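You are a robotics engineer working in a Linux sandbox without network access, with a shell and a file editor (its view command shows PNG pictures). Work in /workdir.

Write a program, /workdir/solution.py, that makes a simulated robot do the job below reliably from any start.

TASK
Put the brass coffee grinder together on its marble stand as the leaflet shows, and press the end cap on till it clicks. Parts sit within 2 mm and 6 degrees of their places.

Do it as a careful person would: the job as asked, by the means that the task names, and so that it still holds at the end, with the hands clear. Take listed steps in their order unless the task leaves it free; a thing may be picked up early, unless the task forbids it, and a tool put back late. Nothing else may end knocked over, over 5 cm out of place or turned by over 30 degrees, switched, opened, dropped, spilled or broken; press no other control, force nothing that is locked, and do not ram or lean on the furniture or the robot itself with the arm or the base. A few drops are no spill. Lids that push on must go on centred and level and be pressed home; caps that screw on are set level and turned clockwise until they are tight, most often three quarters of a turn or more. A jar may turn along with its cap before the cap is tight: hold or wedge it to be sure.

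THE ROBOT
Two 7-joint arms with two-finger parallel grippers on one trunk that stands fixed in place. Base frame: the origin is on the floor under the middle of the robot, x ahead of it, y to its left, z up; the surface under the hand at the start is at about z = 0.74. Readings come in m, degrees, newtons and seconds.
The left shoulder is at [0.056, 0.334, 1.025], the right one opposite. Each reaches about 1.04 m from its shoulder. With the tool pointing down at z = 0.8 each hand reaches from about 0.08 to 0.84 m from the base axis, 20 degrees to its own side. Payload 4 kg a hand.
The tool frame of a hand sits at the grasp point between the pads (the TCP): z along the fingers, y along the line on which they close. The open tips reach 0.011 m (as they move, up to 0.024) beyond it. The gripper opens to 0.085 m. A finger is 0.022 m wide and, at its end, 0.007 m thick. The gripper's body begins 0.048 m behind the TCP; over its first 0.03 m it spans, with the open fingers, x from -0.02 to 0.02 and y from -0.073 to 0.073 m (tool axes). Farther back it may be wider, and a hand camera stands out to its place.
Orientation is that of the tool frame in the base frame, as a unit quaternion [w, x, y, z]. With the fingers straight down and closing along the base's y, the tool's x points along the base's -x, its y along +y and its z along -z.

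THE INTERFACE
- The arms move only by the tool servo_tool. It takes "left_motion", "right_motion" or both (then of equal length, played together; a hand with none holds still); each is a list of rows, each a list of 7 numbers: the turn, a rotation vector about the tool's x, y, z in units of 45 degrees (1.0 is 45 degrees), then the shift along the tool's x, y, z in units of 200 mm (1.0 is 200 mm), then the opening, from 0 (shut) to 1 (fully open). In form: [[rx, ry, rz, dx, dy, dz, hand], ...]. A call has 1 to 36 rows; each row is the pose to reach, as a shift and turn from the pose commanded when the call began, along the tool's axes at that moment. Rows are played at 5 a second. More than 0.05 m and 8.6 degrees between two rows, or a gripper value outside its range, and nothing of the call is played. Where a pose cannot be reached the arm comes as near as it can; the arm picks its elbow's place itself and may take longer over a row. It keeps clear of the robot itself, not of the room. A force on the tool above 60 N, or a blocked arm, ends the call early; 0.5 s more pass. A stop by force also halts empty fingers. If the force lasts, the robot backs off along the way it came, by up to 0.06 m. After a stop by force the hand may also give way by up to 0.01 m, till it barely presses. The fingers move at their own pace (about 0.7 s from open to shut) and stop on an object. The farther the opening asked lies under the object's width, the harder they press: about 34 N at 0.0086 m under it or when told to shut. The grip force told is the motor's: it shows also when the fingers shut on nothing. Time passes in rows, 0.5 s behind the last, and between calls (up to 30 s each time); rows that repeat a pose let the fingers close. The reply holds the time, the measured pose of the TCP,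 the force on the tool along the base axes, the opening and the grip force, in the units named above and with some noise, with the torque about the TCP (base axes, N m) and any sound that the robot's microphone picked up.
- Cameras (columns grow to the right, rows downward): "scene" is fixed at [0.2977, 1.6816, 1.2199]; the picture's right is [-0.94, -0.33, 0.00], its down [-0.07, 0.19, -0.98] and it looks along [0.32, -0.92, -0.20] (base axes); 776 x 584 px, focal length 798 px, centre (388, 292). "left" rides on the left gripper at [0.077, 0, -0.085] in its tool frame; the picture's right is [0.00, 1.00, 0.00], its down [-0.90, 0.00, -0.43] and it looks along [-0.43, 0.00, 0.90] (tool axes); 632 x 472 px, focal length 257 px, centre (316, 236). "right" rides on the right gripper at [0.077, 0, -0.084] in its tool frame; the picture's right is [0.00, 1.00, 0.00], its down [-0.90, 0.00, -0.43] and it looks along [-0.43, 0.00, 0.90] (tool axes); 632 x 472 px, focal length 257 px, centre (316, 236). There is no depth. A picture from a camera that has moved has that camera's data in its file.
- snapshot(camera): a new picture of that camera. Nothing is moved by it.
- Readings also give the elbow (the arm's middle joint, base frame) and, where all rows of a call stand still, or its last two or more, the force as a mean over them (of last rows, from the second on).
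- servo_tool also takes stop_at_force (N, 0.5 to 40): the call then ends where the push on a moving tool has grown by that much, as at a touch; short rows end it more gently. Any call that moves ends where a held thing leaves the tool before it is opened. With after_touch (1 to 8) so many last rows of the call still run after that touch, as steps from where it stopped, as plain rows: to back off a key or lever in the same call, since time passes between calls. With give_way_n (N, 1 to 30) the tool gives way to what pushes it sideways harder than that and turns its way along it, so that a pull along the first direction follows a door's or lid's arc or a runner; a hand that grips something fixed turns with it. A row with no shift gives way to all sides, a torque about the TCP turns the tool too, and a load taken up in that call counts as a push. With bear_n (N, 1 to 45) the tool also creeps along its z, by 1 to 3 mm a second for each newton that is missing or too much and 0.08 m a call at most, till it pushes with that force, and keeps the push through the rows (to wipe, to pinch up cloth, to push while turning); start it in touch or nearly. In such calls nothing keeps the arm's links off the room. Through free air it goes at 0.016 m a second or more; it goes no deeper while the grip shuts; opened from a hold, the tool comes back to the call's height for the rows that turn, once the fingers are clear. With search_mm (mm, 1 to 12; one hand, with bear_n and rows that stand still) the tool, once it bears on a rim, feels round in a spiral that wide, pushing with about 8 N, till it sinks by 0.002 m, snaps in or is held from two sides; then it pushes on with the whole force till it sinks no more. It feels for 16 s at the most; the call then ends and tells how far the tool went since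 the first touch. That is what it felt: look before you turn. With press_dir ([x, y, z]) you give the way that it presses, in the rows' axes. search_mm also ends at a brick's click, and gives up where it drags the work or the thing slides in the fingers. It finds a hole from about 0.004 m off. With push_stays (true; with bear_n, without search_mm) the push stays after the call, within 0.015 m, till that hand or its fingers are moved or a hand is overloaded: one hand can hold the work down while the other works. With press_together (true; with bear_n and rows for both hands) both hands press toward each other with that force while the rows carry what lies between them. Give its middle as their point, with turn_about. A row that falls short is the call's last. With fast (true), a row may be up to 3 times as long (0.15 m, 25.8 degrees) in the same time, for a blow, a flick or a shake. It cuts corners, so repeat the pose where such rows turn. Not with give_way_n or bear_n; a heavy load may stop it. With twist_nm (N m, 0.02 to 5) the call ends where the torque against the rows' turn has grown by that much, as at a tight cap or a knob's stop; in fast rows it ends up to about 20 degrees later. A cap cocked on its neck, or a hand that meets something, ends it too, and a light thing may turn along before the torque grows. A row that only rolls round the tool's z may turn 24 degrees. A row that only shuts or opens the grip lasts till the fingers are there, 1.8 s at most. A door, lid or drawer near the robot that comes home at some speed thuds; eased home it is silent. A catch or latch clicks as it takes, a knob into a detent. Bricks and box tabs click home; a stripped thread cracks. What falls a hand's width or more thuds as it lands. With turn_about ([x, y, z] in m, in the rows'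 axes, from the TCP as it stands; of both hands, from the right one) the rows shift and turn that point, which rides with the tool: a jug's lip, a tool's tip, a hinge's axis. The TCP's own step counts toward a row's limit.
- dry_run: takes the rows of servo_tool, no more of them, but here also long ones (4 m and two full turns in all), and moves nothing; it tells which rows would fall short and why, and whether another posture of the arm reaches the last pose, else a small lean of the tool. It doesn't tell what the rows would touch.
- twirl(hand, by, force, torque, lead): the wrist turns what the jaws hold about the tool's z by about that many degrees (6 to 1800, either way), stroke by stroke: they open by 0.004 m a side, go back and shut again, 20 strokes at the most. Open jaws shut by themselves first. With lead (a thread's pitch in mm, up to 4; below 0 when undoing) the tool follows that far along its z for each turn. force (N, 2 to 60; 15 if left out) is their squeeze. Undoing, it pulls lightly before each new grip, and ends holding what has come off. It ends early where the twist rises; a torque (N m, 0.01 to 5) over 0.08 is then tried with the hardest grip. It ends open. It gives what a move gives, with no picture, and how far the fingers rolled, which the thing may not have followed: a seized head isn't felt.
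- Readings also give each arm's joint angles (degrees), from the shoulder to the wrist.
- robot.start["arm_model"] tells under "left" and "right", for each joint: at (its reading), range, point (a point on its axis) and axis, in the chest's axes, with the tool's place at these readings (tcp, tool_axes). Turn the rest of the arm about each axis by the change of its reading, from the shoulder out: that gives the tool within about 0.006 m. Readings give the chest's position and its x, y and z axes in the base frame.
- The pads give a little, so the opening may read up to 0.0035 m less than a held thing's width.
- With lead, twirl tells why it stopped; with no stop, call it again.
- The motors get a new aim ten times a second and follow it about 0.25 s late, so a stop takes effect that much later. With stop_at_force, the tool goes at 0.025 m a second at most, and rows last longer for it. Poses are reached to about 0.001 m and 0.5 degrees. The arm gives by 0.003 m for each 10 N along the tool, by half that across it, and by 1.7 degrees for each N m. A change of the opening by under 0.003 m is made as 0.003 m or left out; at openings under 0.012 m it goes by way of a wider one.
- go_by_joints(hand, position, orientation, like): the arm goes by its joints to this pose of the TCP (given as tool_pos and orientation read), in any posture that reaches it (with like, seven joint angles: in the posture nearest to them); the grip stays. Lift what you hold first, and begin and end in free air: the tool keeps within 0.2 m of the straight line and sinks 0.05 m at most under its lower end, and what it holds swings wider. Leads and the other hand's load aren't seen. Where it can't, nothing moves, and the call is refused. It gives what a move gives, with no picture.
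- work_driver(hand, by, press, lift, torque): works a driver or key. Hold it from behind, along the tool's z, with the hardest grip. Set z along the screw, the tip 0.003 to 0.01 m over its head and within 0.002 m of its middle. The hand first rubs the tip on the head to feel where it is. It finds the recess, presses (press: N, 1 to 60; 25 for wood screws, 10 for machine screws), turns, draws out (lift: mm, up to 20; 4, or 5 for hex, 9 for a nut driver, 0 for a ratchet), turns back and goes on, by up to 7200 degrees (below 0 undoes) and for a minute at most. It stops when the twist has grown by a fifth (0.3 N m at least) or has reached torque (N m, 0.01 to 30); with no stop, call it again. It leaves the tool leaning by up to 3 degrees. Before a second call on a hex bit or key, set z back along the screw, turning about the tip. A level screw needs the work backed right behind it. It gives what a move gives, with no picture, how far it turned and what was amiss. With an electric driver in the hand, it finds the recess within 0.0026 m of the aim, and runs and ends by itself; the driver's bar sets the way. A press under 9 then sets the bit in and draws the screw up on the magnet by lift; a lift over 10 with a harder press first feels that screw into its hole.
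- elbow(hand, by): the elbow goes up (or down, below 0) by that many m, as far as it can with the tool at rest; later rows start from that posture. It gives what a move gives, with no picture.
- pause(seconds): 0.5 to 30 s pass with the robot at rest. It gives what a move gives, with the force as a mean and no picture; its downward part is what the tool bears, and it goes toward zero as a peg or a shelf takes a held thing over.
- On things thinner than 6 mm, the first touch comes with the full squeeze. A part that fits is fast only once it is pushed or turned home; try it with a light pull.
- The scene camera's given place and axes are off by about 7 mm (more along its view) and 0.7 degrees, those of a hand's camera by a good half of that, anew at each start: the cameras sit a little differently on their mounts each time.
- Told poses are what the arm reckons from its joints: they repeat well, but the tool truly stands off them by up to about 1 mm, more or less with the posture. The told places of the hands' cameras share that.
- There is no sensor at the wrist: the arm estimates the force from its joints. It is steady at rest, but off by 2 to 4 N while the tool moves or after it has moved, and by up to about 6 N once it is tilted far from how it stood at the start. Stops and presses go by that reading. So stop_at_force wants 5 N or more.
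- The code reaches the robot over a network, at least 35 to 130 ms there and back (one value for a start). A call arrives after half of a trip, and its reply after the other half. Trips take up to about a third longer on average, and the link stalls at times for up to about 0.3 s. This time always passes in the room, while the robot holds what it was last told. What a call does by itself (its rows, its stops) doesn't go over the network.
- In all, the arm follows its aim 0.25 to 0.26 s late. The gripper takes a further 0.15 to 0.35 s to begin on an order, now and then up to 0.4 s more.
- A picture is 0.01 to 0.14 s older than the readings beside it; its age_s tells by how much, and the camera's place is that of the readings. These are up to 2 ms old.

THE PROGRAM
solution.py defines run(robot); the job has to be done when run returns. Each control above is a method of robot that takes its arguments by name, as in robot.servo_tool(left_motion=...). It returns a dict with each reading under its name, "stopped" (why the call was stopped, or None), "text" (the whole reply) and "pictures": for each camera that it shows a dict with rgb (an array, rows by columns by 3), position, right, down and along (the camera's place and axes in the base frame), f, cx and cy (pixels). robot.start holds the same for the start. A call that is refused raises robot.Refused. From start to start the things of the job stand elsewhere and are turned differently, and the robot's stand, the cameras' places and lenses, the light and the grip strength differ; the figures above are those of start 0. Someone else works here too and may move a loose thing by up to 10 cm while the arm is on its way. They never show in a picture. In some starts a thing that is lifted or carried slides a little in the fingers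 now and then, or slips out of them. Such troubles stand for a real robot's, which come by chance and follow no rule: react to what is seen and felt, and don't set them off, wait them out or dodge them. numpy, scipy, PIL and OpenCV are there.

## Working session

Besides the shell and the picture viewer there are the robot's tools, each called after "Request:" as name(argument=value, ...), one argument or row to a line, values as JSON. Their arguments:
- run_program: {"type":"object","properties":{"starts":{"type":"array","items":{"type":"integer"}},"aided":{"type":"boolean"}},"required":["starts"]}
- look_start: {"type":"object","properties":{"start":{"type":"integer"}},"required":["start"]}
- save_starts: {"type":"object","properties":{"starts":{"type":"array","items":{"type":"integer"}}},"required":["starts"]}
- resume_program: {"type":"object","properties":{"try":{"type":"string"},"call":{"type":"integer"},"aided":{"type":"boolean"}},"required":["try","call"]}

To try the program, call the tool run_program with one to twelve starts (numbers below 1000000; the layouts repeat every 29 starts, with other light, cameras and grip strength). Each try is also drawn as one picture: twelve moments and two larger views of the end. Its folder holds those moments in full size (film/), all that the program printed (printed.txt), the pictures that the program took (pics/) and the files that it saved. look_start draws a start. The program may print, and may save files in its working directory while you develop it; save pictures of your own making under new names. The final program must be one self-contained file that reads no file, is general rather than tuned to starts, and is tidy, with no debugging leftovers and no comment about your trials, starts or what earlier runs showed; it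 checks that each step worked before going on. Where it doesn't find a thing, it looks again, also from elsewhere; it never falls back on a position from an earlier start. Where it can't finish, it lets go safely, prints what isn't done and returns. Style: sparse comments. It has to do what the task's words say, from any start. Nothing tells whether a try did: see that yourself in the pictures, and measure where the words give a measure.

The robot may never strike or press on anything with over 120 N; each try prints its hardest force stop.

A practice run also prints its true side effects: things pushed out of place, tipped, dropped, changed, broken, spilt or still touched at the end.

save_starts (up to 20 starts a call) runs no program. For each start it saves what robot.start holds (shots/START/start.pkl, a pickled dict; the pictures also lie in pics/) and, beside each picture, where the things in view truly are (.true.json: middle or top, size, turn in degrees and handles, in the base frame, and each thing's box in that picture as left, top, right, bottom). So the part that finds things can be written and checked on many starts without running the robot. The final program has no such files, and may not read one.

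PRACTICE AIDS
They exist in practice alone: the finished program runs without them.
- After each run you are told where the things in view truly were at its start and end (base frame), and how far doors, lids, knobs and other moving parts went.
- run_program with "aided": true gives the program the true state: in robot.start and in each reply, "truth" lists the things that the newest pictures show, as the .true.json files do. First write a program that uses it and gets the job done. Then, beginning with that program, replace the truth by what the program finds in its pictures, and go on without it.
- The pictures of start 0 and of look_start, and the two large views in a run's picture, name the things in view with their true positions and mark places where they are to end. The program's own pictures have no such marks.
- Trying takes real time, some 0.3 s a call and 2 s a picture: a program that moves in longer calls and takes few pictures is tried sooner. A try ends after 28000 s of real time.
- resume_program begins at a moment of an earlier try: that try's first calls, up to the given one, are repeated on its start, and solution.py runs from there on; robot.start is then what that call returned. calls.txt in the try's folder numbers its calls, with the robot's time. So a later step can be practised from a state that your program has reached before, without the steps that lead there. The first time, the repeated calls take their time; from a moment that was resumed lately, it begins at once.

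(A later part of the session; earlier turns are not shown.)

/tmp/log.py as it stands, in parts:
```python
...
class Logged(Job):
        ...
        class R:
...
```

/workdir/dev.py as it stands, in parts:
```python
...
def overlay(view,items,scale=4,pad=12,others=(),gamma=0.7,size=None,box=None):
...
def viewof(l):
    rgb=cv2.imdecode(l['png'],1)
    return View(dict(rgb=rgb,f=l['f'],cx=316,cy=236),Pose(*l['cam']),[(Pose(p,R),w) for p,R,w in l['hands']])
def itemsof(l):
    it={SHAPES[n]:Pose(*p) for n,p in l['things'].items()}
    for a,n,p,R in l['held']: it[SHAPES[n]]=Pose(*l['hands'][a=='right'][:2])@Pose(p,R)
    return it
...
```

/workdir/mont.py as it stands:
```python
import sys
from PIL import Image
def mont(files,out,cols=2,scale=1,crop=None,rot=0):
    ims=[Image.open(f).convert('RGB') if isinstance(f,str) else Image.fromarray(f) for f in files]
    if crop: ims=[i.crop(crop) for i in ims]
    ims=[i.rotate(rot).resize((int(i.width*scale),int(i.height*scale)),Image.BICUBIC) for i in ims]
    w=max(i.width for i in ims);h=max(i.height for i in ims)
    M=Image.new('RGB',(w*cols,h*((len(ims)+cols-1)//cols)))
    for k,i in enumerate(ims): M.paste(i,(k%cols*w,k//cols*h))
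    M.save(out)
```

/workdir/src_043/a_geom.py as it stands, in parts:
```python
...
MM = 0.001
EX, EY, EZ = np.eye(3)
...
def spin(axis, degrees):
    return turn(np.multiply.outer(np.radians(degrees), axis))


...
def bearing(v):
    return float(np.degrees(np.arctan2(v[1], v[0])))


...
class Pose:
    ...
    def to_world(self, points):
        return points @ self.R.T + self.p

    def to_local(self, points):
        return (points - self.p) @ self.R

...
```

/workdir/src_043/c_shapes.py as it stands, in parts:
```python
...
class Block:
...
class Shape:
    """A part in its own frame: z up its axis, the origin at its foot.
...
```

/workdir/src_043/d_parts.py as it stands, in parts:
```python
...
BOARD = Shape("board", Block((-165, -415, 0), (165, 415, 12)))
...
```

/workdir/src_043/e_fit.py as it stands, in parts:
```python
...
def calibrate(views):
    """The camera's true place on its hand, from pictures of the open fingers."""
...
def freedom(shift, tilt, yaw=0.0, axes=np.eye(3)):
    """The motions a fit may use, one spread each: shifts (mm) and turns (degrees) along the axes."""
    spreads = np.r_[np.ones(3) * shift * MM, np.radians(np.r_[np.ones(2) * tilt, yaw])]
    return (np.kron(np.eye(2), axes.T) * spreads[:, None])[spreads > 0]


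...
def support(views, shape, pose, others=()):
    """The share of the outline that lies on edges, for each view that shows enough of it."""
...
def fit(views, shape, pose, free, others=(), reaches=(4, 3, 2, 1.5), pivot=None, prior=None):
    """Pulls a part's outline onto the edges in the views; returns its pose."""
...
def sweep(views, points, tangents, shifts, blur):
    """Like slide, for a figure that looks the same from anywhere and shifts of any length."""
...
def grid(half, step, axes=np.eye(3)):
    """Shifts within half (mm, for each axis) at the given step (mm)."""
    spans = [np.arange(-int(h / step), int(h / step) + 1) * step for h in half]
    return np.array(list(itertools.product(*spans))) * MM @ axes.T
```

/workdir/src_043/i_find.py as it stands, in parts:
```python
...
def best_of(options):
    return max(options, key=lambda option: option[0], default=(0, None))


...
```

View /workdir/pics/leaf.png

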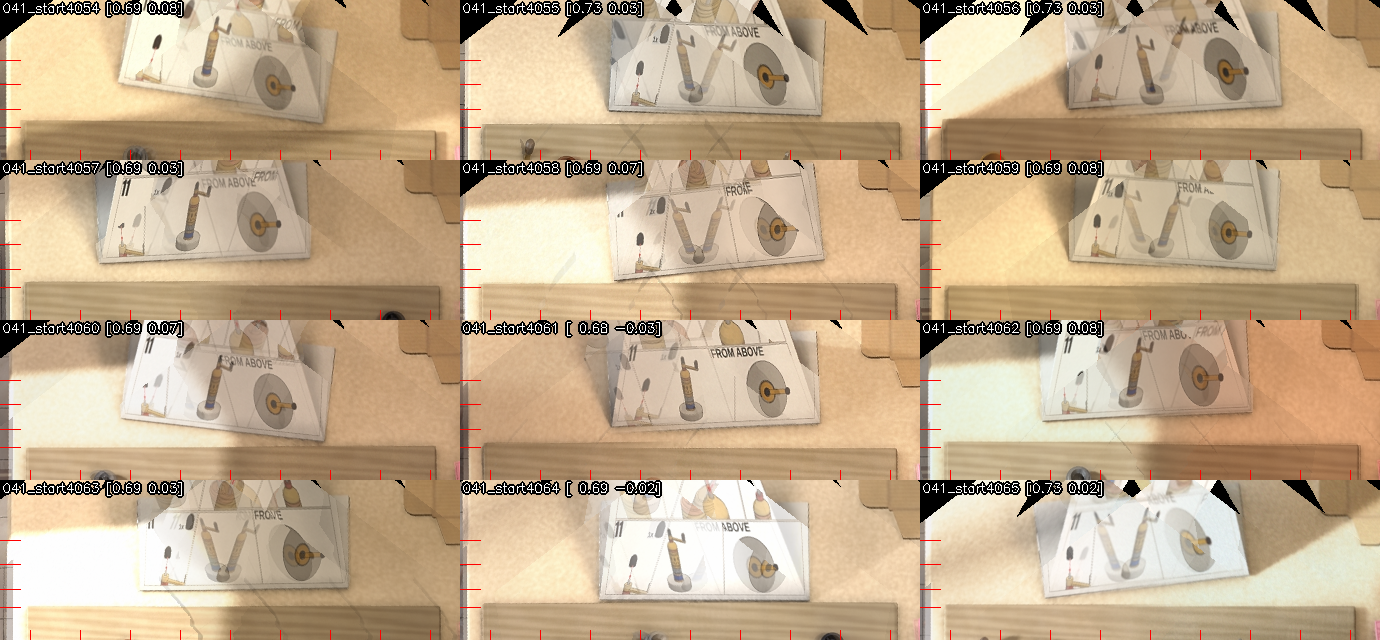

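```bash
cd /workdir; cat src/c_shapes.py src/e_fit.py; grep -n "def grid" -A10 src/a_geom.py; ls runs/*/log.pkl | wc -l
```

```text
# Shapes, given in mm

class Lathe:
    """A solid of revolution; its (radius, height) profile runs anticlockwise."""
    CELL = 0.2 * MM

    def __init__(self, profile, painted=(), at=(0, 0, 0)):
        self.profile, self.at = np.array(profile, float) * MM, np.array(at, float) * MM
        self.painted = np.array(painted, float).reshape(-1, 2) * MM
        self.sides = np.roll(self.profile, -1, 0) - self.profile
        self.faces = unit(self.sides)[:, ::-1] * [1, -1]
        radius, (low, high) = self.profile[:, 0].max(), (self.profile[:, 1].min(), self.profile[:, 1].max())
        self.centre = self.at + [0, 0, (low + high) / 2]
        self.half = np.array([radius, radius, (high - low) / 2])
        self.section = np.zeros((int(high / self.CELL) + 4, int(radius / self.CELL) + 3), np.uint8)
        cv2.fillPoly(self.section, [np.round(self.profile / self.CELL + [0, 1]).astype(np.int32)], 1)
        self.section = cv2.erode(self.section, np.ones((3, 3)))

    def contains(self, points):
        d = (points - self.at) / self.CELL
        row = np.clip(d[..., 2] + 1.5, 0, self.section.shape[0] - 1).astype(int)
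        column = np.minimum(np.hypot(d[..., 0], d[..., 1]) + 0.5, self.section.shape[1] - 1).astype(int)
        return self.section[row, column] > 0

    def outside(self, point):
        """How far a point is outside the solid's bounding cylinder."""
        d = point - self.centre
        return max(np.hypot(*d[:2]) - self.half[0], abs(d[2]) - self.half[2])

    def outline(self, eye, spacing):
        """Points, tangents and weights of the rims and flanks that may show from the eye."""
        eye = eye - self.at
        reach, azimuth = np.hypot(*eye[:2]) + 1e-9, np.arctan2(eye[1], eye[0])
        rims = [(v, self.faces[i - 1], self.faces[i]) for i, v in enumerate(self.profile) if v[0] > 0]
        rims += [(v, EX[:2], EX[:2]) for v in self.painted]
        out = []
        for (r, z), a, b in rims:
            phi = np.linspace(0, 2 * np.pi, 2 * int(np.pi * r / spacing + 5), endpoint=False)
            ahead, above = reach * np.cos(phi) - r, eye[2] - z
            front_a, front_b = a[0] * ahead + a[1] * above > 0, b[0] * ahead + b[1] * above > 0
            crease = 0.6 if a @ b > 0.999 else 0.5 * np.sqrt(min(1, 1 - a @ b))
            weight = np.where(front_a & front_b, crease, 1.0 * (front_a != front_b))
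            c, s = np.cos(phi + azimuth), np.sin(phi + azimuth)
            out.append(np.c_[r * c, r * s, z + 0 * c, -s, c, 0 * c, weight])
        for (r, z), side, face in zip(self.profile, self.sides, self.faces):
            count = int(np.hypot(*side) / spacing + 0.5)
            cosine = (r - face[1] * (eye[2] - z) / face[0]) / reach if abs(face[0]) > 0.05 else 2
            if count and abs(cosine) < 1 and r + side[0] / 2 > 0:
                t = (np.arange(count)[:, None] + 0.5) / count
                for phi in azimuth + np.arccos(cosine) * np.array([-1, 1]):
                    plane = np.array([[np.cos(phi), np.sin(phi), 0], EZ])
                    out.append(np.c_[([r, z] + t * side) @ plane, np.tile(unit(side) @ plane, (count, 1)), 1 + 0 * t])
        out = np.vstack(out)
        out[:, :3] += self.at
        return out

    def hull(self, spacing):
        """Points on the outer faces and rims."""
        out = []
        for start, side, face in zip(self.profile, self.sides, self.faces):
            steps = np.linspace(0, 1, int(np.hypot(*side) / spacing + 2))[:, None]
            for r, z in start + steps * side if face[0] > -0.01 else []:
                phi = np.linspace(0, 2 * np.pi, int(2 * np.pi * r / spacing + 4), endpoint=False)
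                out.append(np.c_[r * np.cos(phi), r * np.sin(phi), z + 0 * phi])
        return np.unique(np.vstack(out).round(6), axis=0) + self.at


class Block:
    def __init__(self, low, high):
        low, high = np.array(low, float) * MM, np.array(high, float) * MM
        self.centre, self.half = (low + high) / 2, np.abs(high - low) / 2

    def contains(self, points):
        return (np.abs(points - self.centre) < self.half - 0.2 * MM).all(-1)

    def outside(self, point):
        return (np.abs(point - self.centre) - self.half).max()

    def outline(self, eye, spacing):
        out = []
        for k, sa, sb in itertools.product(range(3), (-1, 1), (-1, 1)):
            along, a, b = np.eye(3)[k], np.eye(3)[k - 1] * sa, np.eye(3)[k - 2] * sb
            middle = self.centre + (a + b) * self.half
            fronts = int((eye - middle) @ a > 0) + int((eye - middle) @ b > 0)
            count = max(1, int(2 * self.half[k] / spacing))
            t = (2 * np.arange(count)[:, None] + 1) / count - 1
            out.append(np.c_[middle + t * along * self.half, np.tile(along, (count, 1)), (0, 1, 0.5)[fronts] + 0 * t])
        return np.vstack(out)

    def hull(self, spacing):
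        return box_edges(self.centre, self.half, spacing)


def box_edges(centre, half, spacing):
    """Points along the edges of a box."""
    out = []
    for k in range(3):
        spans = [np.linspace(-1, 1, int(2 * half[k] / spacing + 2)) if i == k else (-1, 1) for i in range(3)]
        out.append(np.array(list(itertools.product(*spans))))
    return centre + half * np.vstack(out)


def box_gap(points, centres, halves, far=0.05):
    """The least distance between points and boxes, negative inside, and no more than far."""
    low, high = (centres - halves).min(0) - far, (centres + halves).max(0) + far
    d = np.abs(points[((points > low) & (points < high)).all(1), None] - centres) - halves
    depth = d.max(2)
    d = d[depth < min(far, max(0, depth.min(initial=far)) * 1.8 + 1e-9)]
    return (np.linalg.norm(np.maximum(d, 0), axis=1) + np.minimum(d.max(1), 0)).min(initial=far)


def box_span(origin, directions, centre, half):
    """Where rays enter and leave a box, in lengths of their directions."""
    inverse = 1 / np.where(np.abs(directions) < 1e-9, 1e-9, directions)
    a, b = (centre - half - origin) * inverse, (centre + half - origin) * inverse
    return np.minimum(a, b).max(-1), np.maximum(a, b).min(-1)


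class Shape:
    """A part in its own frame: z up its axis, the origin at its foot.

    paint: the mix of colours it shows; tip: another mix for its last solid;
    mark: a mix that is stronger at one height on its wall than at another.
    """

    def __init__(self, name, *solids, paint=None, tip=None, mark=None):
        self.name, self.solids, self.mark = name, solids, mark
        self.radius = solids[0].half[0]
        self.height = max(s.centre[2] + s.half[2] for s in solids)
        self.hull = np.vstack([s.hull(4 * MM) for s in solids])
        self.middle = (self.hull.min(0) + self.hull.max(0)).round(3) / 2
        self.reach = np.linalg.norm(self.hull - self.middle, axis=1).max()
        self.boxes = np.array([s.centre for s in solids]), np.array([s.half for s in solids])
        pieces = [h[ConvexHull(h).vertices] for h in (s.hull(7 * MM) for s in solids)]
        self.patches = [(paint, pieces[:-1]), (tip, pieces[-1:])] if tip else [(paint, pieces)]

    def hides(self, points, eye):
        hidden = np.zeros(len(points), bool)
        rays = unit(eye - points)
        for solid in self.solids:
            enter, leave = box_span(points, rays, solid.centre, solid.half)
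            enter = np.maximum(enter, 0.4 * MM)
            met = np.flatnonzero((leave > enter) & ~hidden)
            if len(met):
                t = enter[met, None] + (leave - enter)[met, None] * np.linspace(0, 1, 40) ** 1.5
                hidden[met] = solid.contains(points[met, None] + t[..., None] * rays[met, None]).any(1)
        return hidden

    def outline(self, eye, spacing):
        out = np.vstack([s.outline(eye, spacing) for s in self.solids])
        out = out[out[:, 6] > 0.1]
        return out[~self.hides(out[:, :3], eye)]


# Outline fitting

def calibrate(views):
    """The camera's true place on its hand, from pictures of the open fingers."""
    t = np.linspace(0, 1, 10)[:, None]
    edges = np.vstack([FINGER_EDGES, FINGER_EDGES * [1, -1, 1]])
    points = np.vstack([a + t * (b - a) for a, b in edges])
    ahead = points + np.repeat(unit(edges[:, 1] - edges[:, 0]), len(t), 0) * 1e-4
    spread = np.r_[4 * MM * np.ones(3), np.radians([0.3, 0.3, 0.3])]

    def mount(x):
        return MOUNT @ Pose(MOUNT.R.T @ (x * spread)[:3], turn((x * spread)[3:]))

    def project(x, p):
        d = mount(x).to_local(p)
        return d[..., :2] / d[..., 2:] * views[0].f + views[0].centre

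    x = np.zeros(6)
    shifts = np.array(list(itertools.product(*[np.arange(-12, 12.1, 1.25)] * 2, range(-14, 15, 2)))) * MM
    normals = normals_of(project(x, points), project(x, ahead))
    uv = project(x, points[::2] - shifts[:, None])
    x[:3] = shifts[sum(v.edge_strength(uv, normals[::2], 2).mean(1) for v in views).argmax()] / spread[:3]
    for reach in (5, 3, 2, 2, 1.5, 1.5):
        uv = project(x, points)
        normals = normals_of(uv, project(x, ahead))
        J = np.stack([((project(x + 1e-3 * e, points) - uv) * normals).sum(1) * 1e3 for e in np.eye(6)], 1)
        offsets, strength = np.hstack([v.nearest_edges(uv, normals, reach) for v in views])
        weights = strength * np.tile(views[0].frames(uv), len(views))
        x = x + robust_step(np.tile(J, (len(views), 1)), offsets, weights, reach / 5, -x)
    return mount(x)


def in_sight(view, points, others=()):
    """Which points lie in the picture with no hand or other thing before them."""
    uv = view.project(points)
    seen = view.frames(uv) & (view.camera.to_local(points)[:, 2] > 0.02)
    u, v = np.rint(uv[seen]).astype(int).T
    seen[seen] = np.linalg.norm(points[seen] - view.camera.p, axis=1) < view.hand_range[v, u]
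    for shape, pose in others:
        seen[seen] = ~shape.hides(pose.to_local(points[seen]), pose.to_local(view.camera.p))
    return seen


def visible_outline(view, shape, pose, others=(), spacing=1.5):
    """World points, picture normals and weights of a part's outline."""
    eye = pose.to_local(view.camera.p)
    out = shape.outline(eye, spacing * np.linalg.norm(eye - shape.middle) / view.f)
    points, tangents = pose.to_world(out[:, :3]), out[:, 3:6] @ pose.R.T
    seen = in_sight(view, points, [other for other in others if other[0] is not shape])
    points, tangents = points[seen], tangents[seen]
    uv, ahead = view.project(points), view.project(points + 1e-4 * tangents)
    length = np.linalg.norm(ahead - uv, axis=1) * np.linalg.norm(points - view.camera.p, axis=1) / (1e-4 * view.f)
    return points, normals_of(uv, ahead), out[seen, 6] * np.minimum(length, 1)


def freedom(shift, tilt, yaw=0.0, axes=np.eye(3)):
    """The motions a fit may use, one spread each: shifts (mm) and turns (degrees) along the axes."""
    spreads = np.r_[np.ones(3) * shift * MM, np.radians(np.r_[np.ones(2) * tilt, yaw])]
    return (np.kron(np.eye(2), axes.T) * spreads[:, None])[spreads > 0]


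def moved(pose, twist, pivot):
    R = turn(twist[3:])
    return Pose(pivot + R @ (pose.p - pivot) + twist[:3], R @ pose.R)


def support(views, shape, pose, others=()):
    """The share of the outline that lies on edges, for each view that shows enough of it."""
    shares = []
    for view in views:
        points, normals, weights = visible_outline(view, shape, pose, others)
        if weights.sum() > 8:
            offsets, strength = view.nearest_edges(view.project(points), normals, 1.5)
            shares.append(np.average(strength * np.exp(-(offsets / 1.2) ** 2), weights=weights))
    return shares


def fit(views, shape, pose, free, others=(), reaches=(4, 3, 2, 1.5), pivot=None, prior=None):
    """Pulls a part's outline onto the edges in the views; returns its pose."""
    pivot, prior = shape.middle if pivot is None else pivot, prior or pose
    off = np.r_[pose.to_world(pivot) - prior.to_world(pivot), rotvec(pose.R @ prior.R.T)]
    x = np.linalg.lstsq(free.T, off, rcond=None)[0]
    for reach in reaches:
        centre, rows = pose.to_world(pivot), []
        for view in views:
            points, normals, weights = visible_outline(view, shape, pose, others)
            if len(points):
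                uv = view.project(points)
                motion = free[:, None, :3] + np.cross(free[:, None, 3:], points - centre)
                J = ((view.project(points + 1e-3 * motion) - uv) * normals).sum(-1).T * 1e3
                offsets, strength = view.nearest_edges(uv, normals, reach)
                rows.append(np.c_[J, offsets, weights * strength])
        if not rows:
            break
        rows = np.vstack(rows)
        step = robust_step(rows[:, :-2], rows[:, -2], rows[:, -1], reach / 3, -x)
        x, pose = x + step, moved(pose, step @ free, centre)
    return pose


def slide(views, items, shifts, others=(), blur=1.0):
    """How well the outlines of the (shape, pose) items meet edges at each of the shifts."""
    total, weight = np.zeros(len(shifts)), 1e-6
    for view, (shape, pose) in itertools.product(views, items):
        points, normals, weights = visible_outline(view, shape, pose, others, 2.5)
        if len(points):
            total += view.edge_strength(view.project(points + shifts[:, None]), normals, blur) @ weights
            weight += weights.sum()
    return total / weight


def spot_near(view, shape, pose, shifts, others):
    """The pose, shifted to where the view shows the thing; None where it doesn't."""
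    pose = pose + shifts[slide([view], [(shape, pose)], shifts, others).argmax()]
    pose = fit([view], shape, pose, freedom(2, 0), others, (2, 1.5, 1.5))
    return pose if sum(support([view], shape, pose, others)) > 0.25 else None


def sweep(views, points, tangents, shifts, blur):
    """Like slide, for a figure that looks the same from anywhere and shifts of any length."""
    total, weight = 0, 3
    for view, (point, tangent) in itertools.product(views, zip(points, tangents)):
        uv = view.project(point + shifts)
        seen = sample(view.hand_range, uv) > 8
        normals = normals_of(uv, view.project(point + tangent * MM + shifts))
        total, weight = total + view.edge_strength(uv, normals, blur) * seen, weight + seen
    return total / weight


def contrast(views, shape, pose, shifts):
    """How much more of the part's colours lies within its silhouette than around it, at each shift."""
    total, weight, middle = np.zeros(len(shifts)), 0.1, pose.to_world(shape.middle)
    for view, (mix, pieces) in itertools.product(views, shape.patches):
        pieces = [view.project(pose.to_world(piece)) for piece in pieces]
        low, high = np.vstack(pieces).min(0), np.vstack(pieces).max(0)
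        if (high - low).max() > 600:
            continue
        cell = min(np.sqrt((high - low).prod()) / 16, 2.5)
        mask = np.zeros(((high - low)[::-1] / cell + 10).astype(int), np.uint8)
        for piece in pieces:
            cv2.fillConvexPoly(mask, cv2.convexHull(np.rint((piece - low) / cell + 4).astype(np.int32)), 1)
        offsets = low - 4 * cell + view.project(middle + shifts)[:, None] - view.project(middle)
        means, shares = [], []
        for region in (mask, cv2.dilate(mask, np.ones((7, 7))) - mask):
            uv = np.argwhere(region)[:, ::-1] * cell
            paint, free = sample(view.paint(mix), offsets + uv[::len(uv) // 150 + 1]).mean(1).T
            means, shares = means + [paint / (free + 1e-3)], shares + [free]
        share = ramp(np.minimum(*shares), 0.3, 1) * (0.3 / np.linalg.norm(middle - view.camera.p)) ** 2
        total, weight = total + share * (means[0] - means[1]), weight + share / len(shape.patches)
    return total / weight


def marking(views, shape, pose):
    """Above zero where the part's wall shows its mark the right way up."""
    if not shape.mark:
        return 0
    (mix, *heights), around, total, weight = shape.mark, toward(np.arange(0, 360, 4)), 0, 1
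    rings = pose.to_world(np.array([around * shape.radius + height * MM * EZ for height in heights]))
    for view in views:
        facing = ramp((unit(view.camera.p - rings[0]) * (around @ pose.R.T)).sum(1), 0.2, 0.6)
        facing *= in_sight(view, rings[0]) & in_sight(view, rings[1])
        strong, weak = sample(view.paint(mix), view.project(rings))[..., 0]
        total, weight = total + facing @ (strong - weak), weight + facing.sum()
    return total / weight


def likeness(views, shape, pose, others=()):
    """How much the pictures show the part at this pose, by edges and colours; near one at best."""
    shares = support(views, shape, pose, others)
    colours = contrast(views, shape, pose, np.zeros((1, 3)))[0]
    hidden = 1 - max((in_sight(view, pose.to_world(shape.hull[::5])).mean() for view in views), default=0)
    return (np.sum(shares) / (len(shares) + 0.1) + 0.7 * np.clip(colours, -1 + (shape is SPINDLE), 0.8)
            + marking(views, shape, pose) - 0.4 * max(0, hidden - 0.3))


def grid(half, step, axes=np.eye(3)):
    """Shifts within half (mm, for each axis) at the given step (mm)."""
    spans = [np.arange(-int(h / step), int(h / step) + 1) * step for h in half]
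    return np.array(list(itertools.product(*spans))) * MM @ axes.T


172
```

```bash
cd /workdir; export OMP_NUM_THREADS=1; cat > t75.py <<'P'
from dev import *
from multiprocessing import Pool
def find_leaflet(views, board, half=0.21, lean=20):
    up = spin(EY, lean)[:, 2]
    foot = np.linspace(-half, half, 15)[:, None] * EY
    sides = np.vstack([foot[k] + np.linspace(0.01, 0.13, 5)[:, None] * up for k in (0, -1)])
    options = []
    for yaw in np.arange(-16, 16.1, 0.5):
        pose, shifts = board @ Pose([0.215, 0.02, 0], spin(EZ, yaw)), grid((50, 0, 0), 1.5)
        shifts = shifts[shifts[:, 0] + 0.215 - half * abs(np.sin(np.radians(yaw))) > 0.16]
        if len(shifts):
            scores = sweep(views, pose.to_world(foot * 0.6), np.tile(pose.R[:, 1], (len(foot), 1)), shifts, 1.0)
            for k in np.flatnonzero((scores >= np.roll(scores, 1)) & (scores >= np.roll(scores, -1))): options.append((scores[k], pose + shifts[k]))
    out = []
    for s, pose in sorted(options, key=lambda o: -o[0])[:8]:
        shifts = grid((0, 130, 0), 1.5, pose.R)
        scores = sweep(views, pose.to_world(sides), np.tile(pose.R @ up, (len(sides), 1)), shifts, 1.0)
        out.append((s + scores.max(), s, pose + shifts[scores.argmax()]))
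    return max(out, key=lambda o: o[0])
def load(f):
    L=pickle.load(open(f,'rb')); V=[viewof(l) for l in L if 'overview' in l['tag']][:7]
    return V, itemsof(L[9])[BOARD]
if __name__=='__main__':
  for f in sorted(glob.glob('runs/04[12]_*/log.pkl'))[:4]:
    V,b=load(f); t=time.time(); res=[]
    for half in (0.205,0.21,0.215):
        for lean in (10,15,20,25):
            s,s1,p=find_leaflet(V,b,half,lean); res.append((round(s,2),round(s1,2),half,lean,(b.to_local(p.p)*1000).round().tolist(),round(bearing(p.R[:,0]),1)))
    print(f,time.time()-t); [print('  ',r) for r in sorted(res)[::-1][:4]]
P
python t75.py
```

```text
runs/041_start4054/log.pkl 4.452620267868042
   (np.float64(0.57), np.float64(0.27), 0.21, 25, [224.0, 21.0, 0.0], -9.4)
   (np.float64(0.56), np.float64(0.28), 0.215, 25, [225.0, 27.0, 0.0], -8.9)
   (np.float64(0.56), np.float64(0.28), 0.21, 20, [224.0, 19.0, 0.0], -8.9)
   (np.float64(0.56), np.float64(0.27), 0.205, 25, [222.0, 16.0, 0.0], -9.9)
runs/041_start4055/log.pkl 4.55805516242981
   (np.float64(0.59), np.float64(0.32), 0.215, 25, [193.0, -52.0, 0.0], -1.9)
   (np.float64(0.57), np.float64(0.32), 0.21, 25, [193.0, -56.0, 0.0], -1.9)
   (np.float64(0.54), np.float64(0.31), 0.215, 20, [198.0, -47.0, 0.0], 0.6)
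   (np.float64(0.53), np.float64(0.33), 0.21, 20, [194.0, -53.0, 0.0], -1.4)
runs/041_start4056/log.pkl 4.66925573348999
   (np.float64(0.55), np.float64(0.32), 0.215, 25, [197.0, -49.0, 0.0], 3.9)
   (np.float64(0.53), np.float64(0.32), 0.21, 25, [198.0, -53.0, 0.0], 3.9)
   (np.float64(0.52), np.float64(0.32), 0.215, 20, [197.0, -49.0, 0.0], 3.9)
   (np.float64(0.5), np.float64(0.32), 0.215, 15, [197.0, -49.0, 0.0], 3.4)
runs/041_start4057/log.pkl 4.709681749343872
   (np.float64(0.6), np.float64(0.34), 0.21, 25, [219.0, 51.0, 0.0], 1.5)
   (np.float64(0.59), np.float64(0.34), 0.215, 25, [219.0, 56.0, 0.0], 1.5)
   (np.float64(0.59), np.float64(0.29), 0.205, 25, [221.0, 46.0, 0.0], -0.0)
   (np.float64(0.54), np.float64(0.34), 0.215, 15, [219.0, 56.0, 0.0], 1.5)
```

```bash
cd /workdir; export OMP_NUM_THREADS=1; cat > t76.py <<'P'
from t75 import *
ims=[]
for f in sorted(glob.glob('runs/04[12]_*/log.pkl'))[:2]:
    V,b=load(f); s,s1,p=find_leaflet(V,b,0.212,25)
    LE=Shape('leaflet',Block((0,-212,0),(3,212,297)))
    pose=p@Pose(R=spin(EY,25))
    for k in (1,2,6):
        ims.append(overlay(V[k],[(LE,pose)],scale=1.5,box=(316,0,632,472) if k<3 else (0,0,316,472),gamma=1.3))
cv2.imwrite('pics/leaf2.png',np.vstack([np.hstack(ims[:3]),np.hstack(ims[3:])])[...,::-1])
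P
python t76.py
```

```text
(no output)
```

View /workdir/pics/leaf2.png

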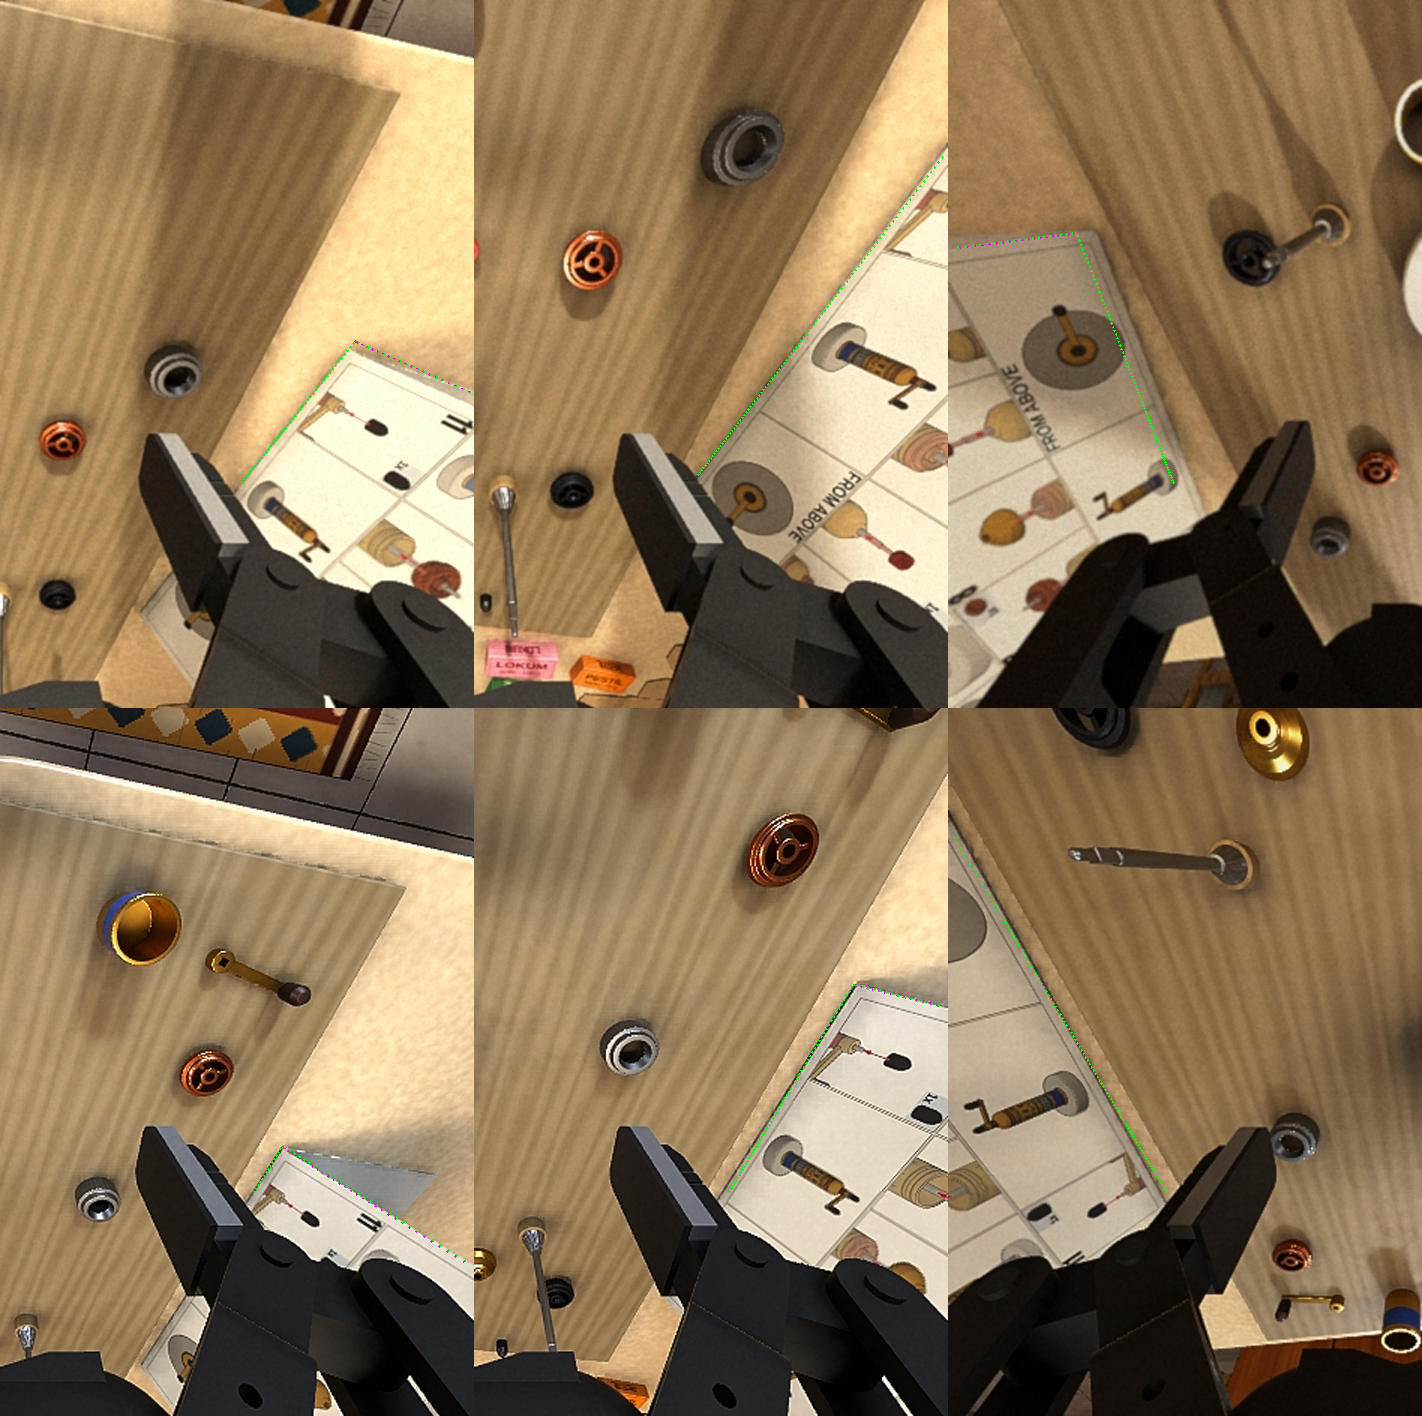

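```bash
cd /workdir; export OMP_NUM_THREADS=1; cat > t77.py <<'P'
from dev import *
from multiprocessing import Pool
LEAFLET=Shape('leaflet',Block((0,-212,0),(3,212,297)))
def find_leaflet(views, board, lean=23):
    outline = LEAFLET.outline(np.array([-1, 0, 0.1]), 0.03)
    outline = outline[(outline[:, 0] < MM) & (outline[:, 2] < 0.15)]
    foot, sides = outline[outline[:, 4] > 0.5], outline[outline[:, 5] > 0.5]
    options = []
    for yaw in np.arange(-16, 16.1, 1):
        pose = board @ Pose([0.215 + 0.21 * abs(np.sin(np.radians(yaw))), 0, 0], spin(EZ, yaw) @ spin(EY, lean))
        total = 0
        for edge, shifts in ((foot[3:-3], grid((48, 0, 0), 1.5)), (sides, grid((0, 110, 0), 1.5, spin(EZ, yaw)))):
            scores = sweep(views, pose.to_world(edge[:, :3]), edge[:, 3:6] @ pose.R.T, shifts, 1.5)
            pose, total = pose + shifts[scores.argmax()], total + scores.max()
        options.append((total, pose))
    s, pose = best_of(options)
    pose = fit(views, LEAFLET, pose, freedom([4, 4, 0], [0, 2], 2, pose.R@spin(EY,-lean)), pivot=0 * EZ)
    return s, pose, np.mean(support(views, LEAFLET, pose))
def load(f):
    L=pickle.load(open(f,'rb')); S=[l for l in L if 'survey' in l['tag'] and 'overview' in l['tag']][:7]; V=[]
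    for k,name in enumerate(('left','right')):
        own=[viewof(l) for l in S if l['arm']==name]; m=calibrate(own)
        for v in own: v.camera=v.hands[k][0]@m
        V+=own
    return V, itemsof(L[len(S)+2])[BOARD]
def one(f):
    try: V,b=load(f)
    except Exception as e: return None
    t=time.time(); s,p,sup=find_leaflet(V,b); n=int(f.split('start')[1].split('/')[0].split('_')[0])
    return n%29,n,round(float(s),2),round(float(sup),2),(b.to_local(p.p)[:2]*1000).round().tolist(),round(bearing(p.R[:,0]),1),round(p.tilt,1),round(time.time()-t,1)
if __name__=='__main__':
    with Pool(4) as P: res=[r for r in P.map(one,sorted(glob.glob('runs/*/log.pkl'))[-110:]) if r]
    last=None
    for r in sorted(res):
        print(('\n%d: '%r[0]) if r[0]!=last else '', '[%d %.2f %d %d %.0f %.0f]'%(r[1],r[2],*r[4],r[5],r[6]),end=''); last=r[0]
    print(max(r[-1] for r in res))
P
time python t77.py
```

```text
0:  [3045 0.59 208 14 -7 23] [4002 0.53 207 14 -7 23] [4002 0.54 208 22 -7 26] [4060 0.58 208 19 -7 23]
1:  [1 0.50 215 -38 3 24] [1 0.51 215 -49 3 23] [1 0.53 215 -38 3 23] [4061 0.49 216 -48 3 24]
2:  [4033 0.63 223 13 3 24] [4062 0.54 225 10 4 23]
3:  [4005 0.54 210 -20 0 24] [4034 0.57 209 -21 1 22] [4063 0.50 209 -20 1 21] [4063 0.52 209 -20 1 22]
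4:  [4035 0.57 174 -30 1 22] [4064 0.60 178 -31 -0 22]
5:  [5 0.52 225 -88 6 23] [5 0.53 212 7 8 23] [5 0.53 214 7 7 22] [3021 0.56 215 2 7 24] [4036 0.56 212 7 8 23] [4065 0.56 215 11 7 21]
6:  [4008 0.53 213 17 8 23] [4008 0.54 213 16 8 24] [4008 0.54 213 17 8 24] [4037 0.52 215 17 7 24] [4066 0.55 215 18 7 23]
7:  [3023 0.58 220 -30 -2 22] [3052 0.59 220 -30 -2 22] [4038 0.62 220 -28 -2 23]
8:  [2009 0.44 215 8 -2 21] [4039 0.50 213 13 -2 25] [4068 0.57 214 9 -2 22]
9:  [4011 0.55 228 35 11 22] [4040 0.51 228 36 10 23]
10:  [10 0.50 193 -82 3 25] [10 0.52 193 -83 3 24] [10 0.52 193 -82 3 24] [10 0.55 193 -81 2 24] [2040 0.60 194 -78 2 23] [4041 0.57 195 -74 2 24]
11:  [3027 0.47 218 10 -7 24] [4042 0.62 216 9 -7 24]
12:  [4014 0.55 229 13 -9 22] [4014 0.55 229 13 -9 22] [4043 0.59 229 16 -9 24]
13:  [129 0.56 220 48 0 22] [4044 0.55 221 54 1 23] [4073 0.56 222 58 0 22] [4102 0.58 219 53 0 24]
14:  [130 0.54 212 -57 -9 26] [4045 0.62 211 -61 -9 22]
15:  [15 0.64 212 -14 5 25] [15 0.64 212 -14 5 21] [15 0.65 212 -14 5 25] [4017 0.55 218 -15 5 25] [4046 0.58 217 -11 4 22]
16:  [3003 0.60 218 -26 -10 23] [3061 0.57 220 -23 -10 22] [4047 0.53 219 -27 -10 22] [4076 0.59 220 -26 -10 24]
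17:  [17 0.62 214 -3 1 22] [133 0.54 221 -5 2 23] [4048 0.64 221 -5 2 23]
18:  [18 0.58 202 45 1 22] [18 0.59 203 45 1 22] [18 0.59 203 45 1 22] [3034 0.54 202 50 1 22] [4020 0.62 202 49 1 23] [4049 0.54 201 49 2 24]
19:  [135 0.62 201 53 -1 23] [4050 0.60 202 56 -2 25] [4079 0.55 201 56 -2 22]
20:  [20 0.62 214 26 4 24] [20 0.63 214 24 4 23] [20 0.63 214 25 4 23] [3007 0.61 214 26 4 25] [3065 0.55 215 24 4 22] [4051 0.52 214 28 4 25]
21:  [4023 0.57 209 -37 -1 21] [4052 0.54 208 -41 -1 23] [4081 0.48 207 -38 -1 23]
22:  [80 0.23 193 -45 -5 22] [80 0.23 193 -45 -5 22] [138 0.54 200 43 -5 26] [3096 0.49 199 39 -6 23] [4053 0.57 201 44 -5 25] [4082 0.57 201 44 -5 26]
23:  [139 0.59 218 20 -8 26] [2024 0.60 219 15 -8 22] [3097 0.58 218 20 -8 25] [4054 0.59 216 16 -8 24]
24:  [140 0.60 196 -46 -2 24] [3098 0.63 196 -52 -2 22] [4026 0.63 196 -51 -2 23] [4055 0.58 195 -51 -2 23]
25:  [141 0.58 208 -44 4 23] [4056 0.62 208 -43 4 23] [4056 0.62 208 -43 4 22] [4085 0.63 207 -44 4 21]
26:  [4057 0.59 220 55 3 22]
27:  [27 0.56 200 -60 6 23] [4029 0.53 200 -67 5 23] [4058 0.47 200 -55 6 22]
28:  [28 0.57 212 -41 -3 22] [2058 0.57 211 -41 -3 22] [3073 0.57 212 -41 -3 22] [4030 0.57 212 -41 -3 22] [4059 0.60 212 -45 -3 24] [4088 0.54 213 -42 -3 22]1.2
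real	0m44.637s
user	1m21.156s
sys	0m5.621s
```

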